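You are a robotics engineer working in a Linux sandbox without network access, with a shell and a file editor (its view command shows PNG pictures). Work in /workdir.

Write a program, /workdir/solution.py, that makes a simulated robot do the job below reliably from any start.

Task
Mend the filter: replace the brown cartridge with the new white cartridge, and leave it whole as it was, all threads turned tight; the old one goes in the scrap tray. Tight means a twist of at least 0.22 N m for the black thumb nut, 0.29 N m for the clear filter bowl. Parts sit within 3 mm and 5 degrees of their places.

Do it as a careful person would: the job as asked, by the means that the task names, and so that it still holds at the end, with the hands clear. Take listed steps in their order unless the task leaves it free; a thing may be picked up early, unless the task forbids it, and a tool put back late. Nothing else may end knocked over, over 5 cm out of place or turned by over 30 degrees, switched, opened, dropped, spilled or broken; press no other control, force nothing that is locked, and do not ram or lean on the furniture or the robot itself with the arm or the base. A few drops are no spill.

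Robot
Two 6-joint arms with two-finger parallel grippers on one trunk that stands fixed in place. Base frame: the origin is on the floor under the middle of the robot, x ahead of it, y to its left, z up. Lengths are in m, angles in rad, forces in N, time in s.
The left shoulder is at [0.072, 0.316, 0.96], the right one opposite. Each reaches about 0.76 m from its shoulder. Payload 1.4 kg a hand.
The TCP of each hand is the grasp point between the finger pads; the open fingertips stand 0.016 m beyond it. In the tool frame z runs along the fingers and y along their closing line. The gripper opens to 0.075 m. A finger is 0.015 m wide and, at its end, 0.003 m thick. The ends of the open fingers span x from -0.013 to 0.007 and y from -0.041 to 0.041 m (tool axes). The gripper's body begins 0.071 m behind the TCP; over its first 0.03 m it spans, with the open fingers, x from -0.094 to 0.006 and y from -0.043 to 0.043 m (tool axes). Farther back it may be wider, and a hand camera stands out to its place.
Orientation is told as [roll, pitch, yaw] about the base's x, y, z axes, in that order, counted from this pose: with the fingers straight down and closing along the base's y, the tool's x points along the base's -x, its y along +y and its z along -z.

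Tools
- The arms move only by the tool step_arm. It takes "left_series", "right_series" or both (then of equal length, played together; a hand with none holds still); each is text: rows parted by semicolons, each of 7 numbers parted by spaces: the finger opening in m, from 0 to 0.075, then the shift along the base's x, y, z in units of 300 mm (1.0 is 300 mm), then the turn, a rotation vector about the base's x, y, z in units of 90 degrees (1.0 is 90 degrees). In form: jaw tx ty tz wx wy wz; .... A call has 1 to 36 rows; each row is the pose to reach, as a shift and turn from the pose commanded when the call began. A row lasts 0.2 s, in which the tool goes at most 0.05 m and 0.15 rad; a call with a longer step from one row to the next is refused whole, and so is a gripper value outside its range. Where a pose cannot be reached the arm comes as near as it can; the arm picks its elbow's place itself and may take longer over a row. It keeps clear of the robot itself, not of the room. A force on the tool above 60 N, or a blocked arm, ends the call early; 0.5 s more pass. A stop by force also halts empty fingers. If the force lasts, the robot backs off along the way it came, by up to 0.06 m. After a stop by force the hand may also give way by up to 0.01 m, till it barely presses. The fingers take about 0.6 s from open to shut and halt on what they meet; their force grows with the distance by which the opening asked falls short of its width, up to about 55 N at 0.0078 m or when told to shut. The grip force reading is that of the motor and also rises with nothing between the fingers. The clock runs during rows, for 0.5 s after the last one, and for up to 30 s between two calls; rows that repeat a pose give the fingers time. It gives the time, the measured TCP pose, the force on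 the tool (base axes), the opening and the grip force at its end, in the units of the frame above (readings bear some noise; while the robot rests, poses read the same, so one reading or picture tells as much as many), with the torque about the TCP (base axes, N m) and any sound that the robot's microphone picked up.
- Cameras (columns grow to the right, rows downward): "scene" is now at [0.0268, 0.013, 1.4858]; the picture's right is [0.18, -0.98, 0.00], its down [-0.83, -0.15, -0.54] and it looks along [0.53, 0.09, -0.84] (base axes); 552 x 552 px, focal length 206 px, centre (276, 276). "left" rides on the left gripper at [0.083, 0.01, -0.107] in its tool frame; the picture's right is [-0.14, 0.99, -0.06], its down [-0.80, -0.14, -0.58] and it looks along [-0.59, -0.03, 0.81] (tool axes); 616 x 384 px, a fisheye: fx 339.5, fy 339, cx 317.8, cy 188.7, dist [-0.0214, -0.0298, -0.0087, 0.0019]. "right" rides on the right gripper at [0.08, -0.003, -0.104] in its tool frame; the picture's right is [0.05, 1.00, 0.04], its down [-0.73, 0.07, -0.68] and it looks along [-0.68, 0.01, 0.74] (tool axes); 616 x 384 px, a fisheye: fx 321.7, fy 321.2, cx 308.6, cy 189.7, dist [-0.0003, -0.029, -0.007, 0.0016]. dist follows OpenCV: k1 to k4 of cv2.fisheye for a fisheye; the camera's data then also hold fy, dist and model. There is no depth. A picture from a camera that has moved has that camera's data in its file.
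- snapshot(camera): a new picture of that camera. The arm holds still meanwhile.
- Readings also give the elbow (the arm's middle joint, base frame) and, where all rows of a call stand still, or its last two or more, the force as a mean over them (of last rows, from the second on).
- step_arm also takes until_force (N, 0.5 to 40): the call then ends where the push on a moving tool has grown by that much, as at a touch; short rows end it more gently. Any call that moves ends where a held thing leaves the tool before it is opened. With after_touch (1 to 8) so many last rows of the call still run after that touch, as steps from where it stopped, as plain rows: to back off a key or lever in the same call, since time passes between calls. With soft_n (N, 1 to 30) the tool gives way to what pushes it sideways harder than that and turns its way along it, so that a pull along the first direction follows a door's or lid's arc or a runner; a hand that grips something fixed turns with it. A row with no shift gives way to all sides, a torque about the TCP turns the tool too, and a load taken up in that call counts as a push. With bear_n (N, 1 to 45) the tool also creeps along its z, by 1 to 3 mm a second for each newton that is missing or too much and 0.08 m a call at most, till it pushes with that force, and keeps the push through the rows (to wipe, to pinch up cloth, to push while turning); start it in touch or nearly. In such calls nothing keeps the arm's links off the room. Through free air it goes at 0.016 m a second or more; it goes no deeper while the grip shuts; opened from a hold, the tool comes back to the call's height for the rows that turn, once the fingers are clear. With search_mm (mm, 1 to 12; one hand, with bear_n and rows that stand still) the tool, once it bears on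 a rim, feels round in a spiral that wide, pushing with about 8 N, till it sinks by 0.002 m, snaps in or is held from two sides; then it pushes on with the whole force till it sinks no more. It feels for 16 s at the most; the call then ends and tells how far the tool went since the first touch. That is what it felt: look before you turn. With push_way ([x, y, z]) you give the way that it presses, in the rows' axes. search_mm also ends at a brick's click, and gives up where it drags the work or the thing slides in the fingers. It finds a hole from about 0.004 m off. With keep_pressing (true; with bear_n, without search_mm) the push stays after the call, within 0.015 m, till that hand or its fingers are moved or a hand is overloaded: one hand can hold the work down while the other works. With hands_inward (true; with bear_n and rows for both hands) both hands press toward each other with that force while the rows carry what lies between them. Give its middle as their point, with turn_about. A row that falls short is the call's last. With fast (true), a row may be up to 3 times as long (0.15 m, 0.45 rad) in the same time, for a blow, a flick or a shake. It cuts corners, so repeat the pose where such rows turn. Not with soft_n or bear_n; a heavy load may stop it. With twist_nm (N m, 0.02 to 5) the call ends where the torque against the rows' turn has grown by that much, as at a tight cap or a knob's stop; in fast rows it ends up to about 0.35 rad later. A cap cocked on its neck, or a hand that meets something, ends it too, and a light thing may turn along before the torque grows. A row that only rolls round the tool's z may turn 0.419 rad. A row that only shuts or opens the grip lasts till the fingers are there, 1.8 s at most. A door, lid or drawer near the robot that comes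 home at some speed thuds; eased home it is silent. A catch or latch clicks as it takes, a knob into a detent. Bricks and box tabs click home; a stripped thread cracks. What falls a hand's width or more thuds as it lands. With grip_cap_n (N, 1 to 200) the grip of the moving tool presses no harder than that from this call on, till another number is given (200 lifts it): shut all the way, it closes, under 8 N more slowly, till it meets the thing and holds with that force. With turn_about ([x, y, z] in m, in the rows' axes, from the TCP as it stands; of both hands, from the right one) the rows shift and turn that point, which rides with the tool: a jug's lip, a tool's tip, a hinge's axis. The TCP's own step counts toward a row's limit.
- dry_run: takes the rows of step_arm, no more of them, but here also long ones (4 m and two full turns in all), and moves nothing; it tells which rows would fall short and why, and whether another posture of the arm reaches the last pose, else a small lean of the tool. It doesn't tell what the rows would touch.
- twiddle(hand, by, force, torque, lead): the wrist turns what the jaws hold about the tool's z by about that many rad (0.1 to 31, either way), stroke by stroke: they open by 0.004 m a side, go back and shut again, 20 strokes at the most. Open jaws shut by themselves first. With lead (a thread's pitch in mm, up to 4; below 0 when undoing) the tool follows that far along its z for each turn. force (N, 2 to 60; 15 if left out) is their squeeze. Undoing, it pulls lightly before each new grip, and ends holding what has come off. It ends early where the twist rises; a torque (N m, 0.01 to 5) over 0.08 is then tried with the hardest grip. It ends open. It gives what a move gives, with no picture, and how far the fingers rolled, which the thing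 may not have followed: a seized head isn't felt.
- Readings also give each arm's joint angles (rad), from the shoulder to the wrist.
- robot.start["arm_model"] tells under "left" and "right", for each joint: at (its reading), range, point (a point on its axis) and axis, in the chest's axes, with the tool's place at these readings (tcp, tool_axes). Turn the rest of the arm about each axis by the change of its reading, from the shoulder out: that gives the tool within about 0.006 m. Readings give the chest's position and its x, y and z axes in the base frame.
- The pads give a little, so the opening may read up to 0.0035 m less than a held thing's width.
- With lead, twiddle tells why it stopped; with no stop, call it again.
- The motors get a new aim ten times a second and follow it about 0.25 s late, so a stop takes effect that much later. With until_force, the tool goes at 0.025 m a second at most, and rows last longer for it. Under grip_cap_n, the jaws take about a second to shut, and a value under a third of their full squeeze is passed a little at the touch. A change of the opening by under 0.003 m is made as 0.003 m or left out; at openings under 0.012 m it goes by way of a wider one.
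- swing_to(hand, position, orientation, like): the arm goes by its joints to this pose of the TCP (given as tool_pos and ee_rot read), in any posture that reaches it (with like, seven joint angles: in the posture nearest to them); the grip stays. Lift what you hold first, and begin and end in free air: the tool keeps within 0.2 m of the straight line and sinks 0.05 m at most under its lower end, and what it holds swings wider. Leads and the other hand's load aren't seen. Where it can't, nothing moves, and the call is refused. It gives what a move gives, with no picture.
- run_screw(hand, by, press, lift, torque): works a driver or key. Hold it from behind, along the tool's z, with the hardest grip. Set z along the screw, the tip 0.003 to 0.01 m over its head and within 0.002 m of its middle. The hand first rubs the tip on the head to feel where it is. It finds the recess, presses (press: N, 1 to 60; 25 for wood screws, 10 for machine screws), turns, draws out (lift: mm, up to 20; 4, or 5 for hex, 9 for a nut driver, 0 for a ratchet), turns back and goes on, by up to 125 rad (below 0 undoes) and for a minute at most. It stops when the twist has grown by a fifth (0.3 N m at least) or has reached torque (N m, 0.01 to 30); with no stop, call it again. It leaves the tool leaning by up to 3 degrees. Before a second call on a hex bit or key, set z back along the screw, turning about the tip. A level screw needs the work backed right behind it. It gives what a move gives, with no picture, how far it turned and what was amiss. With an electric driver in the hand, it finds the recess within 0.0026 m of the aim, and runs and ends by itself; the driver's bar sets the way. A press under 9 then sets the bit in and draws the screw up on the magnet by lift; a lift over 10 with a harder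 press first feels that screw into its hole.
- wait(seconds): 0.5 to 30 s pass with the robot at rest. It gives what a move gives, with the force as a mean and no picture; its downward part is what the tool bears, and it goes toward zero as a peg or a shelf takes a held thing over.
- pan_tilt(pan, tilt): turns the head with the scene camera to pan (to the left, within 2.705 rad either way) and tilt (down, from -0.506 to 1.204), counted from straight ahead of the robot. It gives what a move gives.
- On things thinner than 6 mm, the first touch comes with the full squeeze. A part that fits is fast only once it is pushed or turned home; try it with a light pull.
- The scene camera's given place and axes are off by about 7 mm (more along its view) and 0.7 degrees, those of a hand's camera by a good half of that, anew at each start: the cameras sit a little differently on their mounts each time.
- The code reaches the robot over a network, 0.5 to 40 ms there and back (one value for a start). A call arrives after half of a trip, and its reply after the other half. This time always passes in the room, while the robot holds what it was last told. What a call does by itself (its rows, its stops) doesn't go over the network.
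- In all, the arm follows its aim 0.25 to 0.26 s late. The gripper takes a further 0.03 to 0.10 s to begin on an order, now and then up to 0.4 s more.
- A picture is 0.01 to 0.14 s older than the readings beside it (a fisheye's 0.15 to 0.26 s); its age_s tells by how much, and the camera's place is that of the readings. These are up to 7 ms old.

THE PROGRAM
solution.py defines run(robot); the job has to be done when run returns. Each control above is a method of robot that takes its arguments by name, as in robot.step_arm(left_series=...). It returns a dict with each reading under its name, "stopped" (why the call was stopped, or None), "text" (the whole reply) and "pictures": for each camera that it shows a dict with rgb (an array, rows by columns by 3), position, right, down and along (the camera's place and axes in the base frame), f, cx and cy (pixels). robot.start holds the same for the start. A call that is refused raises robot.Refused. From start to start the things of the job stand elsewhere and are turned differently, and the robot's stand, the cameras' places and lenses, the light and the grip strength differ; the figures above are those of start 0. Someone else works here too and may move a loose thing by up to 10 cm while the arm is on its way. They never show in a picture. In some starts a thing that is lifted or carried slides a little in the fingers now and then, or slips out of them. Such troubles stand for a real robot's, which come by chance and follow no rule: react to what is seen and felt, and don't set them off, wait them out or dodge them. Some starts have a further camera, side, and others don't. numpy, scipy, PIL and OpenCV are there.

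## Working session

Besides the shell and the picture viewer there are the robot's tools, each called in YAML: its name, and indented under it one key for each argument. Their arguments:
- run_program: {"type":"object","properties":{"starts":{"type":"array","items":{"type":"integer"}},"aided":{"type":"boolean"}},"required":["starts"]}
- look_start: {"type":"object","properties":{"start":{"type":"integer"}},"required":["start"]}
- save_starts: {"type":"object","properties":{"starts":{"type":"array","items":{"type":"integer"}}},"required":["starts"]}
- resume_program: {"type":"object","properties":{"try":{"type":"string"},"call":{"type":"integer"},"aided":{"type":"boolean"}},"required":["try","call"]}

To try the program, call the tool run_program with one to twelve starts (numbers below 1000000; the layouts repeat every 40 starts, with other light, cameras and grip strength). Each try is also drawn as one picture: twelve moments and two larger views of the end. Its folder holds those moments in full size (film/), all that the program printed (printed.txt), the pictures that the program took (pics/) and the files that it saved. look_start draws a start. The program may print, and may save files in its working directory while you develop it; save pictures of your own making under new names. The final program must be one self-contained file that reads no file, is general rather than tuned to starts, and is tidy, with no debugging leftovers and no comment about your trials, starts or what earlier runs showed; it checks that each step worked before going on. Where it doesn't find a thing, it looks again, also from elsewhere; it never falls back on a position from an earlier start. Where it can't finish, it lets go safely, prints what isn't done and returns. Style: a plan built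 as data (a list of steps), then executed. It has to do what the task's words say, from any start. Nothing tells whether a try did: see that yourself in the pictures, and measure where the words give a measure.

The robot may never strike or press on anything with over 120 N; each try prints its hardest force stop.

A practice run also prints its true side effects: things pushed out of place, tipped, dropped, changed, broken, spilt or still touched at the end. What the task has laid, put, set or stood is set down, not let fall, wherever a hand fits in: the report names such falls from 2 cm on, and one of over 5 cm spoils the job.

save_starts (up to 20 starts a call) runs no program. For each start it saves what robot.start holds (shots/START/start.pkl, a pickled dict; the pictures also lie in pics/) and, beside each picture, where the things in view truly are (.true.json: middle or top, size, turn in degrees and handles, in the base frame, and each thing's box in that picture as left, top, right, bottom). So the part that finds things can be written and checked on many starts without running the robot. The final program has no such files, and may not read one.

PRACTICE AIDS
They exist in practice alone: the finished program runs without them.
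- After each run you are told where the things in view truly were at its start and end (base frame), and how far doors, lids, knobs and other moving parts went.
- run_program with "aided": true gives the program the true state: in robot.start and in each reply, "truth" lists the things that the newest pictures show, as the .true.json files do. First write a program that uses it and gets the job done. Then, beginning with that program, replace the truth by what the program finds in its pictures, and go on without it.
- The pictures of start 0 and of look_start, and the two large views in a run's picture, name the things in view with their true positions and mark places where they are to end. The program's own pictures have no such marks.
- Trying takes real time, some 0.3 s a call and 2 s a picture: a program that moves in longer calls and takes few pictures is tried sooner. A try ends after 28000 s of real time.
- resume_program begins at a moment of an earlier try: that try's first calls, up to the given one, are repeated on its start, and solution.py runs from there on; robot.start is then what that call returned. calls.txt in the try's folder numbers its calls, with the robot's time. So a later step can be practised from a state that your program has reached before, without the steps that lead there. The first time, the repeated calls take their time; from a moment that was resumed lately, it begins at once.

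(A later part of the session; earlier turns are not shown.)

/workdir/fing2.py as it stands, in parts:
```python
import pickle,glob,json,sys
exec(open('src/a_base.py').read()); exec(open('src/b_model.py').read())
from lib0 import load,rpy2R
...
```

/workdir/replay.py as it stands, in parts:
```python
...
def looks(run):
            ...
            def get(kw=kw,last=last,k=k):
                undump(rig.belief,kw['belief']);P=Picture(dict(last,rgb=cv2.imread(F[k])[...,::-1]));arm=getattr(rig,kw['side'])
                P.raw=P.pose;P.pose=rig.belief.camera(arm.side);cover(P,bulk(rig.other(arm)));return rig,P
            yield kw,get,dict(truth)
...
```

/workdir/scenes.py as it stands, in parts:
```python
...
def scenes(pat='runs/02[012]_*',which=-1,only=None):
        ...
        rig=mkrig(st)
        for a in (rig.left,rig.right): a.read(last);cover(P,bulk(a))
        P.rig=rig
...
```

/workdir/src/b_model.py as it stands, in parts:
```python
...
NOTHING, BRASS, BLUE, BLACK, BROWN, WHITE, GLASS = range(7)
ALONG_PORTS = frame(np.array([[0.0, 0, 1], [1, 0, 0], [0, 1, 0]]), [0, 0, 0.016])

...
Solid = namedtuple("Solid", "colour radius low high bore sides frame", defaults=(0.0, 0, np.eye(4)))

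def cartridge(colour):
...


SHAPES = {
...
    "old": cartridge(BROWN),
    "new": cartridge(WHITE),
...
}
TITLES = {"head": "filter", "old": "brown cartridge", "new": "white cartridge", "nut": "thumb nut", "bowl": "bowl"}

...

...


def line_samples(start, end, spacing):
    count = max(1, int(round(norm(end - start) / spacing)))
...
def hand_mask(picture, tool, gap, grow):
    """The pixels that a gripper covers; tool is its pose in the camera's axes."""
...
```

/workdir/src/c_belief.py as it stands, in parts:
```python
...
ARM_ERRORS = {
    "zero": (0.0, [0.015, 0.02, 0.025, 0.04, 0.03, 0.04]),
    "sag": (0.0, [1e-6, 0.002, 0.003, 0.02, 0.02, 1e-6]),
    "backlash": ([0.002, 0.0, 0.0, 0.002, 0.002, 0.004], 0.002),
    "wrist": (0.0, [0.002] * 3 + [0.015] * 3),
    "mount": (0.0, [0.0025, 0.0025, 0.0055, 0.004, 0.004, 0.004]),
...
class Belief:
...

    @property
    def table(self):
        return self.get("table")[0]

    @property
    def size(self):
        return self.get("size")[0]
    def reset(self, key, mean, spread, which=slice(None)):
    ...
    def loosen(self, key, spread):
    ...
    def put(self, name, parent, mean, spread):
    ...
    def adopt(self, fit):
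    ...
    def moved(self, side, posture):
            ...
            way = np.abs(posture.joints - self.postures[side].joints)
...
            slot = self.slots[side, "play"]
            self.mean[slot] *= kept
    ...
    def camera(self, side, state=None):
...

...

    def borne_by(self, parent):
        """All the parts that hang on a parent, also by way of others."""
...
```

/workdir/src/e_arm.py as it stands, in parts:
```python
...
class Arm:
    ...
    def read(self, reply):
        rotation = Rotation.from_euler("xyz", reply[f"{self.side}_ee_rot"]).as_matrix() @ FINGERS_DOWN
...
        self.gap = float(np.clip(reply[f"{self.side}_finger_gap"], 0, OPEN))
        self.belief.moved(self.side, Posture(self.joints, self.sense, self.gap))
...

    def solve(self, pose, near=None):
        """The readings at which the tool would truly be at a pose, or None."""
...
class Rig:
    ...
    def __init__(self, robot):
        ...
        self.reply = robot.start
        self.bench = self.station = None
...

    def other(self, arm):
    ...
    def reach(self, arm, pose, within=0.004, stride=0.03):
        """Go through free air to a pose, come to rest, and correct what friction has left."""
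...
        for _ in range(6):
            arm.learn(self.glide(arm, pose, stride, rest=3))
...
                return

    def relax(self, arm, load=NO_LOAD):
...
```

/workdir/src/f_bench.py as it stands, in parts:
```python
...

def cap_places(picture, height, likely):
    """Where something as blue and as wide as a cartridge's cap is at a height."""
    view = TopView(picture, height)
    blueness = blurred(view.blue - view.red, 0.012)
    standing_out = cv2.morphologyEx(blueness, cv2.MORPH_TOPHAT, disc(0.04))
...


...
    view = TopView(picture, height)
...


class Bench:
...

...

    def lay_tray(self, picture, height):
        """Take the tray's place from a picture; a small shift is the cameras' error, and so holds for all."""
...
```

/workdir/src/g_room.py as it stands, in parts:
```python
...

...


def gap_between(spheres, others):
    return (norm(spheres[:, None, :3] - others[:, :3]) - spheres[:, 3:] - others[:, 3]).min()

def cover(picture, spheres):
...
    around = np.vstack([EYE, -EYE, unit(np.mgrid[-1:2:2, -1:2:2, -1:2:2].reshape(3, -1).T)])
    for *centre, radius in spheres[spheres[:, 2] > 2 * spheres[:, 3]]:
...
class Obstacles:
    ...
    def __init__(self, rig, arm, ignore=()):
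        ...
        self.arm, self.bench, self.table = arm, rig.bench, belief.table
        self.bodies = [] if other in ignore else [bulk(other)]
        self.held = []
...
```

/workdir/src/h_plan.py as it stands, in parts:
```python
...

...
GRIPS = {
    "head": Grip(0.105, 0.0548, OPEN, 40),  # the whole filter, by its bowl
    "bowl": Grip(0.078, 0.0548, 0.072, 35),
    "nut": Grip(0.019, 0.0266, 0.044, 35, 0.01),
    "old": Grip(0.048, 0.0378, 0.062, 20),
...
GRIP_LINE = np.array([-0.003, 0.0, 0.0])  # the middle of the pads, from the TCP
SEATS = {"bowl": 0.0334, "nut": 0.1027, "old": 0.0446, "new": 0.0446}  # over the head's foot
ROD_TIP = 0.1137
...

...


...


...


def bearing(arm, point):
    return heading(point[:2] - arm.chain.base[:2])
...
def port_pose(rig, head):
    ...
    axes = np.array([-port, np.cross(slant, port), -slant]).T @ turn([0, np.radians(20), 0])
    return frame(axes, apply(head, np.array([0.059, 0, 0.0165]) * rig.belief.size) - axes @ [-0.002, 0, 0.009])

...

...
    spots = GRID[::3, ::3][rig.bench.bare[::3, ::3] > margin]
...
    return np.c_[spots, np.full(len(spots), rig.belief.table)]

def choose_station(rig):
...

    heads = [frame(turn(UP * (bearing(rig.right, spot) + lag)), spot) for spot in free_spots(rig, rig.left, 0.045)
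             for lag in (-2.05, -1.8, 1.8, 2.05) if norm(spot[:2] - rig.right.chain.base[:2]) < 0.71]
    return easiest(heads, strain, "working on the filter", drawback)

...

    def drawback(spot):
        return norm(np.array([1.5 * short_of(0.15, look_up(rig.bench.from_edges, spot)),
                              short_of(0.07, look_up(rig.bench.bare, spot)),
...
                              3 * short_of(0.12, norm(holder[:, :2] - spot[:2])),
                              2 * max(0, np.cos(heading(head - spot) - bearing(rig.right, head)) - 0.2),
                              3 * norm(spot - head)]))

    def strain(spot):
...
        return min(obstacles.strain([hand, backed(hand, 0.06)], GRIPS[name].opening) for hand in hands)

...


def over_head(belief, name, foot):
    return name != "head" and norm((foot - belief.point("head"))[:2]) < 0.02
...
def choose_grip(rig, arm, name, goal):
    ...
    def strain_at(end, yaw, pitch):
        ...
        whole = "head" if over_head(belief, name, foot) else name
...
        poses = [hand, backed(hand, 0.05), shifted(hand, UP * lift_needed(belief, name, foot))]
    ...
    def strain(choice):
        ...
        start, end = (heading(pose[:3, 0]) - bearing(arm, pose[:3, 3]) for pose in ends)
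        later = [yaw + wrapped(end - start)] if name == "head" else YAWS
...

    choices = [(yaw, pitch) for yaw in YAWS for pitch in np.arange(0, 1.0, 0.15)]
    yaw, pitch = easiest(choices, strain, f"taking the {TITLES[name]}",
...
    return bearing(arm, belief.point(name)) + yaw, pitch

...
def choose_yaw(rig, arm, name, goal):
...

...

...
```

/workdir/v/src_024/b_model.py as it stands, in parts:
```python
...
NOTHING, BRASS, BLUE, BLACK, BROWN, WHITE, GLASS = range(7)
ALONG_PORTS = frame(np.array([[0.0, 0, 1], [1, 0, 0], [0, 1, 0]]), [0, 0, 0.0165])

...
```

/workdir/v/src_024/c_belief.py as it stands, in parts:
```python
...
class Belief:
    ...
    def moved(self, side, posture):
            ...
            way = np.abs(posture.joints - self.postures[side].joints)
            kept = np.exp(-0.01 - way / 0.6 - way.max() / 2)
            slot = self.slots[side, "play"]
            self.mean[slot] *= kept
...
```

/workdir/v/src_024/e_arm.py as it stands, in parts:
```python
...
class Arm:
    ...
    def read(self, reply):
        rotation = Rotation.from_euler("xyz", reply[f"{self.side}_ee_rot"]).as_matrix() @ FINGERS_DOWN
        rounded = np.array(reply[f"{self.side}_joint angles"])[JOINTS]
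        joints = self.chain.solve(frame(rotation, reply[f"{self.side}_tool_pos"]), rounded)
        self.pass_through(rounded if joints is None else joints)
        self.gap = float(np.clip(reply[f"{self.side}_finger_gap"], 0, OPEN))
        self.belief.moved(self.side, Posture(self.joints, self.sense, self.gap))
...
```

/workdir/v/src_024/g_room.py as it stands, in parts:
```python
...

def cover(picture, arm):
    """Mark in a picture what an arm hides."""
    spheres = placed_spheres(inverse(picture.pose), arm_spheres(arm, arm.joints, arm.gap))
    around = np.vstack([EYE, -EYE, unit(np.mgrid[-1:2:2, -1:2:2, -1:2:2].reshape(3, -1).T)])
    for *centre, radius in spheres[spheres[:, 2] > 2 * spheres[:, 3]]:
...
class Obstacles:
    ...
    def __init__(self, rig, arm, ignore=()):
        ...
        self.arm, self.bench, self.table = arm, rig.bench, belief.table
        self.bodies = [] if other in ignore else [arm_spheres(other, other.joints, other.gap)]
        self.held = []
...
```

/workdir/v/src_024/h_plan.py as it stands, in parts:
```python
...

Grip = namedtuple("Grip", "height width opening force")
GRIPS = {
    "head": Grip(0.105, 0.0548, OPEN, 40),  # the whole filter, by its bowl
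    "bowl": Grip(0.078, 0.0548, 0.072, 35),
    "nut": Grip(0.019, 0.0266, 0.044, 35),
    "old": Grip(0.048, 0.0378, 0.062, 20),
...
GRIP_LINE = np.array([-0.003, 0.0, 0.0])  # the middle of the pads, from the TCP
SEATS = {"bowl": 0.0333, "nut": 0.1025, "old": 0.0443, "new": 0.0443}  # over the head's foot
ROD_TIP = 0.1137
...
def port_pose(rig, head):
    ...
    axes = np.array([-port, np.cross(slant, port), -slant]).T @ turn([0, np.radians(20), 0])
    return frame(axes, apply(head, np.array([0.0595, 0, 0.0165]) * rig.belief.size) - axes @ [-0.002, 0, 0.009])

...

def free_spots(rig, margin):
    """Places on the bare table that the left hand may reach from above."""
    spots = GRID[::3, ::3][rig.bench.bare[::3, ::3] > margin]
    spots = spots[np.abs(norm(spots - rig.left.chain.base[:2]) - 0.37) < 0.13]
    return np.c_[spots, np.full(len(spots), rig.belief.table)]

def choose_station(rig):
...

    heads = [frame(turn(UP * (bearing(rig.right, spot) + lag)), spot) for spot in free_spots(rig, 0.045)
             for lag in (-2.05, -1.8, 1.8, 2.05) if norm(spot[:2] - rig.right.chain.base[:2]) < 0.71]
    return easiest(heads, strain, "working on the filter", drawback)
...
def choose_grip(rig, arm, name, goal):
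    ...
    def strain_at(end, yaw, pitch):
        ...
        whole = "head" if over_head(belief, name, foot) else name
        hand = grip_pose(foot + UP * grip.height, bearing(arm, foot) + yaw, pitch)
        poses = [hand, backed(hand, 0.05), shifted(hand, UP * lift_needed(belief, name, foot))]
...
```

```bash
cd /workdir && cp -r src v/src_024 && cat > ed.py <<'E'
from sub import sub
s=open('src/b_model.py').read()
a=s.index('def cartridge(colour)');b=s.index('TITLES =')
s=s[:a]+'''def cartridge(colour):
    return [Solid(BLUE, 0.0193, 0.0, 0.0051, 0.007), Solid(colour, 0.0192, 0.0051, 0.053),
            Solid(BLUE, 0.0193, 0.053, 0.0581, 0.007)]


SHAPES = {
    "head": [Solid(BRASS, 0.0343, 0.0, 0.0331), Solid(BLACK, 0.027, 0.0331, 0.0334), Solid(BRASS, 0.0221, 0.0334, 0.0446),
             Solid(WHITE, 0.0051, 0.0446, 0.1015), Solid(BRASS, 0.003, 0.1015, 0.1137)],
    "ports": [Solid(BRASS, 0.0179, 0.032, 0.0484, 0, 6, ALONG_PORTS),
              Solid(BRASS, 0.0179, -0.0484, -0.032, 0, 6, ALONG_PORTS),
              Solid(BRASS, 0.0122, 0.0484, 0.0644, 0, 0, ALONG_PORTS),
              Solid(BRASS, 0.0122, -0.0644, -0.0484, 0, 0, ALONG_PORTS)],
    "old": cartridge(BROWN),
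    "new": cartridge(WHITE),
    "nut": [Solid(BLACK, 0.009, 0.0, 0.0039), Solid(BLACK, 0.0133, 0.0039, 0.0143, 0.004)],
    "bowl": [Solid(BLUE, 0.0283, 0.0, 0.015, 0.0245), Solid(GLASS, 0.0279, 0.015, 0.093)],
}
'''+s[b:]
s=s.replace('[0, 0, 0.0165])','[0, 0, 0.016])')
s=s.replace('''def line_samples(''','''def length(name):
    return SHAPES[name][-1].high


def line_samples(''')
open('src/b_model.py','w').write(s)

sub('c','''            kept = np.exp(-0.01 - way / 0.6 - way.max() / 2)
''','''            turned = np.abs(posture.sense - self.postures[side].sense)
            kept = np.exp(-0.01 - way / 0.6 - way.max() / 2 - 0.15 * turned)
''')
sub('c','''    def borne_by(self''','''    def middle(self, name):
        return self.point(name, length(name) / 2)

    def borne_by(self''')
sub('e','''        rounded = np.array(reply[f"{self.side}_joint angles"])[JOINTS]
        joints = self.chain.solve(frame(rotation, reply[f"{self.side}_tool_pos"]), rounded)
        self.pass_through(rounded if joints is None else joints)
''','''        joints = np.array(reply[f"{self.side}_joint angles"])[JOINTS]
        weights = np.repeat([4.0, 1.0], 3)  # of the pose's readings against the joints'
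        error = weights * offset(self.chain.forward(joints), frame(rotation, reply[f"{self.side}_tool_pos"]))
        slope = weights[:, None] * self.chain.jacobian(joints)
        self.pass_through(joints + np.linalg.solve(slope.T @ slope + np.eye(6), slope.T @ error))
''')
sub('e','''    def solve(self, pose, near=None):''','''    @property
    def part(self):
        """The part in this hand, or None."""
        return next(iter(self.belief.borne_by(self.side)), None)

    def solve(self, pose, near=None):''')
sub('e','''        self.bench = self.station = None
''','''        self.bench = self.station = None
        self.lost, self.overviews = {"head", "new"}, 0
''')
sub('e','''        for _ in range(6):
            arm.learn(self.glide(arm, pose, stride, rest=3))
            if norm(offset(arm.pose, pose)[:3] * [1, 1, 0.5]) < within:
                return
''','''        tip = apply(inverse(arm.pose), self.belief.point(arm.part)) if arm.part else np.zeros(3)
        for _ in range(6):
            arm.learn(self.glide(arm, pose, stride, rest=3))
            if norm((apply(pose, tip) - apply(arm.pose, tip)) * [1, 1, 0.4]) < within:
                return
''')

# bench
sub('f','''def cap_places(picture, height, likely):
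    """Where something as blue and as wide as a cartridge's cap is at a height."""
    view = TopView(picture, height)
    blueness = blurred(view.blue - view.red, 0.012)
    standing_out = cv2.morphologyEx(blueness, cv2.MORPH_TOPHAT, disc(0.04))
    return peaks(np.where((standing_out > 0.1) & likely & view.shown, blueness, -9), -1, 3)
''','''def cap_places(picture, height, likely):
    """Where something as blue and as wide as a cartridge's cap is at a height."""
    view = TopView(picture, height)
    blueness = blurred(view.blue - view.red, 0.012)
    standing_out = cv2.morphologyEx(blueness, cv2.MORPH_TOPHAT, disc(0.04))
    return peaks(np.where((standing_out > 0.1) & likely & view.shown, blueness + standing_out, -9), -8, 3)


def nut_places(picture, height, likely):
    """Where something small and black is."""
    view = TopView(picture, height)
    darkness = cv2.morphologyEx(blurred(view.light + view.red, 0.008), cv2.MORPH_BLACKHAT, disc(0.024))
    return peaks(darkness * (likely & view.shown), 0.25, 3)
''')
sub('f','''    def lay_tray(self''','''    def floor(self, place):
        """How high over the table a thing stands at a place."""
        if look_up(self.from_tray, place) < 0:
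            return TRAY_FLOOR
        return MAT_TOP if look_up(self.from_mat, place) < -0.005 else 0.0

    def lay_tray(self''')

# room
sub('g','''def cover(picture, arm):
    """Mark in a picture what an arm hides."""
    spheres = placed_spheres(inverse(picture.pose), arm_spheres(arm, arm.joints, arm.gap))
''','''def cover(picture, spheres):
    """Mark in a picture what some spheres hide."""
    spheres = placed_spheres(inverse(picture.pose), spheres)
''')
sub('g','''def gap_between(''','''def bulk(arm):
    return arm_spheres(arm, arm.joints, arm.gap)


def gap_between(''')
sub('g','[arm_spheres(other, other.joints, other.gap)]','[bulk(other)]')
sub('scenes.py','cover(P,a)','cover(P,bulk(a))')
sub('replay.py','cover(P,rig.other(arm))','cover(P,bulk(rig.other(arm)))')

# plan
sub('h','''Grip = namedtuple("Grip", "height width opening force")
''','''# height: of the TCP over the part's foot; beyond: how far past the TCP the fingers hold it
Grip = namedtuple("Grip", "height width opening force beyond", defaults=(0.0,))
''')
sub('h','Grip(0.019, 0.0266, 0.044, 35)','Grip(0.019, 0.0266, 0.044, 35, 0.01)')
sub('h','''SEATS = {"bowl": 0.0333, "nut": 0.1025, "old": 0.0443, "new": 0.0443}''','''SEATS = {"bowl": 0.0334, "nut": 0.1027, "old": 0.0446, "new": 0.0446}''')
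sub('h','np.array([0.0595, 0, 0.0165])','np.array([0.059, 0, 0.0165])')
sub('h','''def bearing(arm''','''def hand_on(belief, name, pose, yaw, pitch=0.0):
    """The grip on a part that has a pose, with the fingertips clear of the table."""
    grip = GRIPS[name]
    point = apply(pose, UP * (grip.height - grip.beyond) * belief.size)
    point[2] = max(point[2], belief.table + 0.0185 + 0.005 * abs(pitch) - grip.beyond)
    return backed(grip_pose(point, yaw, pitch), grip.beyond)


def resting(belief, name, rotation, spot):
    """The pose of a part that is turned any way and touches the ground under its middle."""
    rise, radius = abs(rotation[2, 2]), max(solid.radius for solid in SHAPES[name])
    height = length(name) / 2 * rise + radius * norm(rotation[:2, 2])
    return frame(rotation, spot + (UP * height - rotation[:, 2] * length(name) / 2) * belief.size)


def nearer_arm(rig, point):
    return min(rig.left, rig.right, key=lambda arm: norm(point[:2] - arm.chain.base[:2]))


def bearing(arm''')
sub('h','''def free_spots(rig, margin):
    """Places on the bare table that the left hand may reach from above."""
    spots = GRID[::3, ::3][rig.bench.bare[::3, ::3] > margin]
    spots = spots[np.abs(norm(spots - rig.left.chain.base[:2]) - 0.37) < 0.13]
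''','''def free_spots(rig, arm, margin):
    """Places on the bare table that a hand may reach from above."""
    spots = GRID[::3, ::3][rig.bench.bare[::3, ::3] > margin]
    spots = spots[np.abs(norm(spots - arm.chain.base[:2]) - 0.37) < 0.13]
''')
sub('h','''for spot in free_spots(rig, 0.045)
''','''for spot in free_spots(rig, rig.left, 0.045)
''')
s=open('src/h_plan.py').read()
a=s.index('def choose_parking');b=s.index('def over_head')
s=s[:a]+'''def choose_parking(rig, arm, name):
    """A place for a loose part: near the head, but out of both hands' way."""
    belief, obstacles = rig.belief, Obstacles(rig, arm, [name])
    head, holder = belief.point("head"), bulk(rig.other(arm))
    others = [belief.middle(other) for other, parent in belief.parents.items() if parent == "table" and other != name]
    obstacles.held = []

    def drawback(spot):
        return norm(np.array([1.5 * short_of(0.15, look_up(rig.bench.from_edges, spot)),
                              short_of(0.07, look_up(rig.bench.bare, spot)),
                              3 * short_of(0.12, norm((others - spot)[:, :2])),
                              3 * short_of(0.12, norm(holder[:, :2] - spot[:2])),
                              2 * max(0, np.cos(heading(head - spot) - bearing(rig.right, head)) - 0.2),
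                              3 * norm(spot - head)]))

    def strain(spot):
        hands = [hand_on(belief, name, frame(EYE, spot), bearing(arm, spot) + yaw) for yaw in (-1.3, 0, 1.3)]
        return min(obstacles.strain([hand, backed(hand, 0.06)], GRIPS[name].opening) for hand in hands)

    return easiest(free_spots(rig, arm, 0.035), strain, f"setting the {TITLES[name]} down", drawback)


'''+s[b:]
open('src/h_plan.py','w').write(s)
sub('h','hand = grip_pose(foot + UP * grip.height, bearing(arm, foot) + yaw, pitch)','hand = hand_on(belief, name, ends[end], bearing(arm, foot) + yaw, pitch)')
sub('h','''    choices = [(yaw, pitch) for yaw in YAWS for pitch in np.arange(0, 1.0, 0.15)]
    yaw, pitch = easiest(choices, strain, f"taking the {TITLES[name]}", lambda choice: 1.5 * choice[1])
''','''    choices = [(yaw, pitch) for yaw in YAWS for pitch in np.arange(0, 1.0, 0.15)]
    yaw, pitch = easiest(choices, strain, f"taking the {TITLES[name]}",
                         lambda choice: 1.5 * choice[1] + (name in THREADS and choice[1] > 0))
''')
sub('h','''        later = [yaw + wrapped(end - start)] if name == "head" else YAWS
        return np.hypot(strain_at(0, yaw, pitch), min(strain_at(1, each, pitch) for each in later))
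''','''        later = [yaw + wrapped(end - start)] if name == "head" else YAWS
        return np.hypot(strain_at(0, yaw, pitch), min(2.0, *(strain_at(1, each, pitch) for each in later)))
''')
sub('h','''    return easiest(bearing(arm, foot) + YAWS, strain, f"placing the {TITLES[name]}",
                   lambda yaw: 0.1 * abs(yaw - yaw_of(arm.pose)))
''','''    def drawback(yaw):
        """A part that is left lying is best taken up again when its top points at the arm."""
        axis = turn(UP * (yaw - yaw_of(carrying(arm, name, goal)))) @ goal[:3, 2]
        return 0.1 * abs(yaw - yaw_of(arm.pose)) + 0.5 * (norm(axis[:2]) + axis @ level(bearing(arm, foot)))

    return easiest(bearing(arm, foot) + YAWS, strain, f"placing the {TITLES[name]}", drawback)
''')
E
python ed.py
cat > src/i_look.py <<'E'
# --------------------------------------------------------------------------
# Looking
# --------------------------------------------------------------------------

SURE, FOUND, PLAUSIBLE = 0.55, 0.45, 0.35  # the share of a part's edges that a picture has to bear out

# Spreads of a part's pose: shift, lean and yaw.
ROUGHLY = np.array([0.02, 0.02, 0.0, 0.0, 0.0, 0.15])
NUDGED = np.array([0.003, 0.003, 0.0, 0.0, 0.0, 0.03])
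RAISED = np.array([0.0, 0.0, 0.002, 0.0, 0.0, 0.0])
LEANING = np.array([0.0, 0.0, 0.004, 0.15, 0.15, 0.0])
GRIPPED = np.array([0.001, 0.002, 0.001, 0.01, 0.01, 0.03])
SLID = np.array([0.003, 0.001, 0.005, 0.01, 0.06, 0.06])

# Views of a part: the hand's yaw from its arm's bearing, its pitch and its distance.
SEARCH_VIEWS = [(0.0, 0.3, 0.19), (0.8, 0.3, 0.24), (-0.8, 0.3, 0.24)]
STUDY_VIEWS = [(0.8, 0.2, 0.15), (-0.8, 0.2, 0.15), (0.0, 0.7, 0.13)]
CLOSE_VIEW, TRAY_VIEW = (0.4, 0.55, 0.11), (0.0, 0.4, 0.21)
OVERVIEWS = [(0.0, 1.05), (0.25, 0.95), (-0.25, 0.95), (0.0, 1.2)]  # the scene camera's pan and tilt


def take_picture(rig, arm):
    belief = rig.belief
    picture = Picture(rig.robot.snapshot(camera=arm.side)["pictures"][arm.side])
    arm.pictures += 1
    if arm.pictures <= 2:
        belief.adopt(fit_outline(belief, picture, arm.side, []))
    picture.pose = belief.camera(arm.side)
    cover(picture, bulk(rig.other(arm)))
    return picture


def take_overview(rig):
    pan, tilt = OVERVIEWS[rig.overviews % len(OVERVIEWS)]
    rig.overviews += 1
    rig.call("pan_tilt", pan=pan, tilt=tilt)
    rig.call("wait", seconds=0.5)
    picture = Picture(rig.robot.snapshot(camera="scene")["pictures"]["scene"])
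    cover(picture, np.vstack([bulk(rig.left), bulk(rig.right)]))
    return picture


def recognise(belief, picture, side, name):
    """Fit a part with all that it bears; where it is not as expected, allow that it has strayed."""
    names = [name, *belief.borne_by(name)]
    fit = fit_outline(belief, picture, side, names)
    if fit.score < SURE:
        doubting = deepcopy(belief)
        doubting.loosen(name, {"table": 4 * NUDGED, "head": RAISED, side: SLID}.get(belief.parents[name], 0.0))
        for each in belief.chains:
            doubting.loosen((each, "play"), ARM_ERRORS["play"][1])
        strayed = fit_outline(doubting, picture, side, names)
        fit = strayed if strayed.score > fit.score + 0.08 else fit
    if fit.score > PLAUSIBLE:
        belief.adopt(fit)
    return fit.score > PLAUSIBLE


def missing(rig, arm, *names):
    """Take a picture and tell which of these parts it does not show about where they should be."""
    picture = take_picture(rig, arm)
    return [name for name in names if not recognise(rig.belief, picture, arm.side, name)]


def check(rig, arm, *names):
    absent = missing(rig, arm, *names)
    if absent:
        rig.lost.update(absent)
        raise Trouble(f"the {TITLES[absent[0]]} is not where it should be")


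def check_from_both_sides(rig, arm, *names):
    """The other hand's view adds depth, but may well be barred."""
    check(rig, arm, *names)
    missing(rig, rig.other(arm), *names)


def face(rig, arm, point, view):
    """Bring a hand's camera to a view of a point, or as near to that view as there is room for."""
    obstacles, (yaw, pitch, distance) = Obstacles(rig, arm), view

    def pose(change):
        axes = pointing(bearing(arm, point) + yaw + change[0], pitch + change[1])
        return frame(axes, point - axes @ [-0.02, 0, distance + 0.06 * change[2]])

    changes = [(more_yaw, more_pitch, farther) for more_yaw in YAWS for more_pitch in np.arange(-0.6, 0.7, 0.15)
               for farther in (0, 1, 2)]
    travel(rig, arm, pose(easiest(changes, lambda change: 2 * obstacles.strain([pose(change)], arm.gap), "looking", norm)))


def locate_tray(rig, arm):
    face(rig, arm, np.r_[rig.bench.tray, rig.belief.table], TRAY_VIEW)
    rig.bench.lay_tray(take_picture(rig, arm), rig.belief.table)


def likely_places(rig, picture, name):
    """Where a picture has a part's colours, away from the parts that are accounted for."""
    belief, picture = rig.belief, deepcopy(picture)
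    for other in set(SHAPES) - {name, *belief.borne_by(name)}:
        cover(picture, placed_spheres(belief.pose(other), PART_SPHERES[other]))
    likely = (distance_to(rig.bench.top) < 0.03) & (rig.bench.from_leaflet > 0)
    finder, height = {"head": (filter_places, 0.0), "nut": (nut_places, 0.01),
                      "bowl": (cap_places, 0.025)}.get(name, (cap_places, 0.045))
    return finder(picture, belief.table + height, likely)


def guesses(rig, picture, name):
    """The parents, poses and spreads that a lost part may have."""
    belief, last = rig.belief, rig.belief.middle(name)[:2]
    places = [last] + [place for place in likely_places(rig, picture, name) if norm(place - last) > 0.03]
    if name == "head":
        for place in places + [last + 0.07 * level(angle)[:2] for angle in np.arange(6) * np.pi / 3]:
            yield "table", [*place, 0, 0, 0, belief.get(name)[5]], ROUGHLY
        yield "table", [*last, 0.005, 0, 0, belief.get(name)[5]], ROUGHLY + LEANING
        return
    if norm(last - belief.point("head")[:2]) < 0.05:
        height = SEATS[name] + (THREADS[name].length if name in THREADS else 0.0)
        yield "head", [0, 0, height, 0, 0, 0], NUDGED / 3 + RAISED
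    leans = [np.zeros(2)] + [np.pi / 2 * level(angle)[:2] for angle in np.arange(0, 6.2, np.pi / 6)] + [[np.pi, 0]]
    for lean in leans if name in THREADS else leans[:7]:  # a cartridge's two ends are alike
        for place in places:
            pose = resting(belief, name, turn([*lean, 0]), np.r_[place, rig.bench.floor(place)])
            yield "table", [*pose[:3, 3], *lean, 0], ROUGHLY + (LEANING if abs(pose[2, 2]) < 0.5 else RAISED)


def with_ports(belief, picture, side):
    """The best fit of the whole filter over all the ways that its ports may point."""
    def turned(angle):
        trial = deepcopy(belief)
        trial.reset("head", belief.get("head")[5] + angle, 0.1, [5])
        return trial

    def score(trial):
        return Outline(trial, picture, side, ["ports"], trial.mean).refine(trial, trial.mean, (3, 2, 1.5, 1)).score

    best = max(map(turned, np.radians(np.arange(-90, 90, 10))), key=score)
    return fit_outline(best, picture, side, ["head", *belief.borne_by("head")])


def search(rig, arm, name):
    """Take a picture, believe the guess about a part that it bears out best, and tell whether one will do."""
    belief, picture, side = rig.belief, take_picture(rig, arm), arm.side
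    picture.covered |= hand_mask(picture, inverse(belief.mount(side)), arm.gap, 6)
    names = [name, *(each for each in belief.borne_by(name) if each != "ports")]
    best, best_parent = Fit(FOUND - 0.02, None, None, 0), None
    for parent, six, spread in guesses(rig, picture, name):
        trial = deepcopy(belief)
        trial.put(name, parent, six, spread)
        fit = fit_outline(trial, picture, side, names, tries=2)
        if fit.score > best.score + 0.02:
            best, best_parent = fit, parent
        if name == "head" and best.score > SURE:
            break
    if best_parent:
        belief.adopt(best)
        belief.parents[name] = best_parent
        if name == "head":
            belief.adopt(with_ports(belief, picture, side))
    return best_parent is not None


def haunts(rig, arm, name):
    """Points and views for seeking a part: where it was, then wherever the scene camera hints at it."""
    last = rig.belief.middle(name)
    for view in SEARCH_VIEWS:
        yield last, view
    park(rig, arm)
    for place in likely_places(rig, take_overview(rig), name):
        yield np.r_[place, last[2]], SEARCH_VIEWS[0]


def find(rig, arm, name):
    """Seek a part till two views agree on where it is."""
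    for point, view in haunts(rig, arm, name):
        face(rig, arm, point, view)
        if search(rig, arm, name):
            found = rig.belief.middle(name)
            if name != "head":
                face(rig, arm, found, CLOSE_VIEW)
            if name == "head" or search(rig, arm, name) and norm(rig.belief.middle(name) - found) < 0.03:
                rig.lost.discard(name)
                return
    raise Trouble(f"the {TITLES[name]} is not to be found")


def study(rig, arm):
    """See the filter from several sides, which shows how the arm's readings are off."""
    find(rig, arm, "head")
    for view in STUDY_VIEWS:
        face(rig, arm, rig.belief.middle("head"), view)
        check(rig, arm, "head")


E
cat > src/j_carry.py <<'E'
# --------------------------------------------------------------------------
# Picking up and setting down
# --------------------------------------------------------------------------

FILTER_WEIGHT = 7.0
STEEPEST = (-0.58, 0.8)  # how far a hand near the table can pitch either way


def holds(arm, name):
    return abs(arm.gap - GRIPS[name].width * arm.belief.size) < 0.004 and arm.jaw < arm.gap - 0.0005


def holds_port(rig):
    return rig.right.jaw == 0 and not rig.right.part and 0.02 < rig.right.gap / rig.belief.size < 0.028


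def close_on(rig, arm, name):
    belief = rig.belief
    if name == "head" and not belief.get("home").any():
        belief.mark_home()
    rig.set_jaw(arm, 0.0, GRIPS[name].force)
    if not holds(arm, name):
        rig.lost.add(name)
        raise Trouble(f"the {TITLES[name]} is not between the fingers")
    belief.hang(name, arm.side)
    belief.loosen(name, GRIPPED)
    arm.burden = PULL * FILTER_WEIGHT * (name == "head")


def check_grip(rig, arm, name, *others):
    """See how a part sits in the fingers by now."""
    if not holds(arm, name):
        raise Trouble(f"the {TITLES[name]} has slipped out")
    rig.belief.loosen(name, SLID / 10)
    check(rig, arm, name, *others)


def straddle(rig, arm, name, yaw, pitch=0.0):
    """Bring the open fingers around a part."""
    belief = rig.belief
    whole = "head" if belief.parents[name] == "head" else name

    def seen_grip():
        check(rig, arm, whole)
        hand = hand_on(belief, name, belief.pose(name), yaw, pitch)
        if norm(offset(planned, hand)[:3]) > 0.015:
            rig.lost.add(whole)
            raise Trouble(f"the {TITLES[whole]} has moved")
        return hand

    planned = hand_on(belief, name, belief.pose(name), yaw, pitch)
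    arm.jaw = GRIPS[name].opening
    travel(rig, arm, backed(planned, 0.05))
    hand = seen_grip()
    if norm(offset(planned, hand)[:3]) > 0.004:
        rig.reach(arm, backed(hand, 0.045))
        hand = seen_grip()
    rig.reach(arm, hand, 0.002, 0.015)
    hand = seen_grip()
    if norm(offset(arm.pose, hand)[:3]) > 0.002:
        rig.reach(arm, hand, 0.0015)


def lift(rig, arm, name):
    height = lift_needed(rig.belief, name, rig.belief.point(name))
    if height > 0:
        rig.reach(arm, shifted(arm.pose, UP * height), 0.0025, 0.012)


def take(rig, arm, name, goal):
    """Have a part in the hand and free of what it sat on, in a grip that will do at the goal."""
    if arm.part != name:
        straddle(rig, arm, name, *choose_grip(rig, arm, name, goal))
        close_on(rig, arm, name)
    lift(rig, arm, name)
    check_grip(rig, arm, name)


def bring_over(rig, arm, name, goal, height):
    """Carry a part to a height over its goal, and tell the hand's yaw."""
    yaw = choose_yaw(rig, arm, name, goal)
    travel(rig, arm, carrying(arm, name, shifted(goal, UP * height), yaw))
    return yaw


def lower(rig, arm, name, goal, yaw):
    """Lower a part towards its goal till something bears it, and tell how far over the goal that is."""
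    while arm.burden.any():
        arm.burden = np.maximum(arm.burden - 3 * PULL, 0)
        rig.glide(arm, carrying(arm, name, goal, yaw), 0.004)
    for depth in (0.005, 0.01, 0.015, 0.02, 0.025):
        rig.glide(arm, carrying(arm, name, shifted(goal, -UP * depth), yaw), 0.006, rest=2)
        height = rig.belief.point(name)[2] - goal[2, 3]
        if height + depth > 0.003:
            return height
    raise Trouble(f"nothing bears the {TITLES[name]}")


def release(rig, arm, opening):
    """Open the fingers and draw them back, as far as the arm reaches."""
    arm.burden = NO_LOAD
    rig.relax(arm)
    poses = [backed(arm.pose, distance) for distance in (0.05, 0.035, 0.02)]
    rig.set_jaw(arm, opening)
    rig.glide(arm, next((pose for pose in poses if arm.solve(pose, arm.joints) is not None), arm.pose), 0.015, rest=3)


def set_down(rig, arm, name, goal, yaw):
    """Stand a part that hovers over its goal on it."""
    belief = rig.belief
    check_grip(rig, arm, name)
    rig.reach(arm, carrying(arm, name, shifted(goal, UP * 0.008), yaw), stride=0.015)
    if lower(rig, arm, name, goal, yaw) > 0.011:
        raise Trouble(f"something lies where the {TITLES[name]} is to stand")
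    belief.hang(name, "table")
    belief.reset(name, [goal[2, 3] - belief.table, 0, 0], [0.002 * (name != "head"), 0, 0], [2, 3, 4])
    belief.loosen(name, NUDGED)
    release(rig, arm, GRIPS[name].opening)
    check(rig, arm, name)


def shift_part(rig, arm, name, goal):
    take(rig, arm, name, goal)
    goal = shifted(goal, UP * (rig.belief.table - goal[2, 3]))
    set_down(rig, arm, name, goal, bring_over(rig, arm, name, goal, 0.018))


def lose(rig, name):
    """Note that a part has left the hand, and is to be sought under it."""
    belief = rig.belief
    belief.put(name, "table", [*belief.middle(name)[:2], 0, 0, 0, heading(belief.pose(name)[:3, 0])], ROUGHLY)
    rig.lost.add(name)


def lay_down(rig, arm, tip=0.0):
    """Lay what a hand holds on the bare table by feel, pitched by an angle about the fingers' closing line."""
    belief, name = rig.belief, arm.part
    rotation = turn(-tip * arm.pose[:3, 1]) @ belief.pose(name)[:3, :3]
    spot = rig.station[:3, 3] if name == "head" else choose_parking(rig, arm, name)
    goal = resting(belief, name, rotation, spot)
    lift(rig, arm, name)
    lower(rig, arm, name, goal, bring_over(rig, arm, name, goal, 0.025))
    lose(rig, name)
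    release(rig, arm, GRIPS[name].opening)


def turn_up(rig, arm, name):
    """Give a fallen part a quarter turn towards upright, or else bring it to where that can be done."""
    belief, obstacles = rig.belief, Obstacles(rig, arm, [name])
    pose = belief.pose(name)
    if abs(pose[2, 2]) < 0.7:
        ways = [(heading(pose[:3, 2]), *STEEPEST), (heading(-pose[:3, 2]), *STEEPEST[::-1])]
    else:
        ways = [(bearing(arm, pose[:3, 3]) + yaw, *pitches) for yaw in YAWS for pitches in (STEEPEST, STEEPEST[::-1])]
    ways += [(yaw, pitch, pitch) for yaw, _, _ in ways for pitch in (0.0, 0.4)]

    def strain(way):
        hand = hand_on(belief, name, pose, *way[:2])
        return obstacles.strain([hand, backed(hand, 0.05)], GRIPS[name].opening)

    yaw, first, last = easiest(ways, strain, f"standing the {TITLES[name]} up", lambda way: 1.2 * (way[1] == way[2]))
    straddle(rig, arm, name, yaw, first)
    close_on(rig, arm, name)
    lay_down(rig, arm, last - first)


def recover(rig, arm, name):
    """Find a part if it is lost, and stand it up if it has fallen over."""
    belief = rig.belief
    for _ in range(6):
        if arm.part == name and (name in rig.lost or belief.pose(name)[2, 2] < 0.9):
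            lay_down(rig, arm)
        if name in rig.lost:
            find(rig, arm, name)
        if belief.pose(name)[2, 2] > 0.8:
            return
        turn_up(rig, arm, name)
    raise Trouble(f"the {TITLES[name]} does not stay upright")


def on_head(belief, height):
    return frame(EYE, belief.point("head", height))


def centre_over_head(rig, arm, name, height, yaw, within):
    """Hold a part at a height on the head's axis, as both hands' cameras see it."""
    belief = rig.belief
    for _ in range(5):
        rig.reach(arm, carrying(arm, name, on_head(belief, height), yaw), within, 0.012)
        check_from_both_sides(rig, arm, name, "head")
        if norm((belief.point(name) - belief.point("head"))[:2]) < 1.3 * within:
            return
    raise Trouble(f"the {TITLES[name]} does not come over the middle of the head")


E
```

```text
(no output)
```

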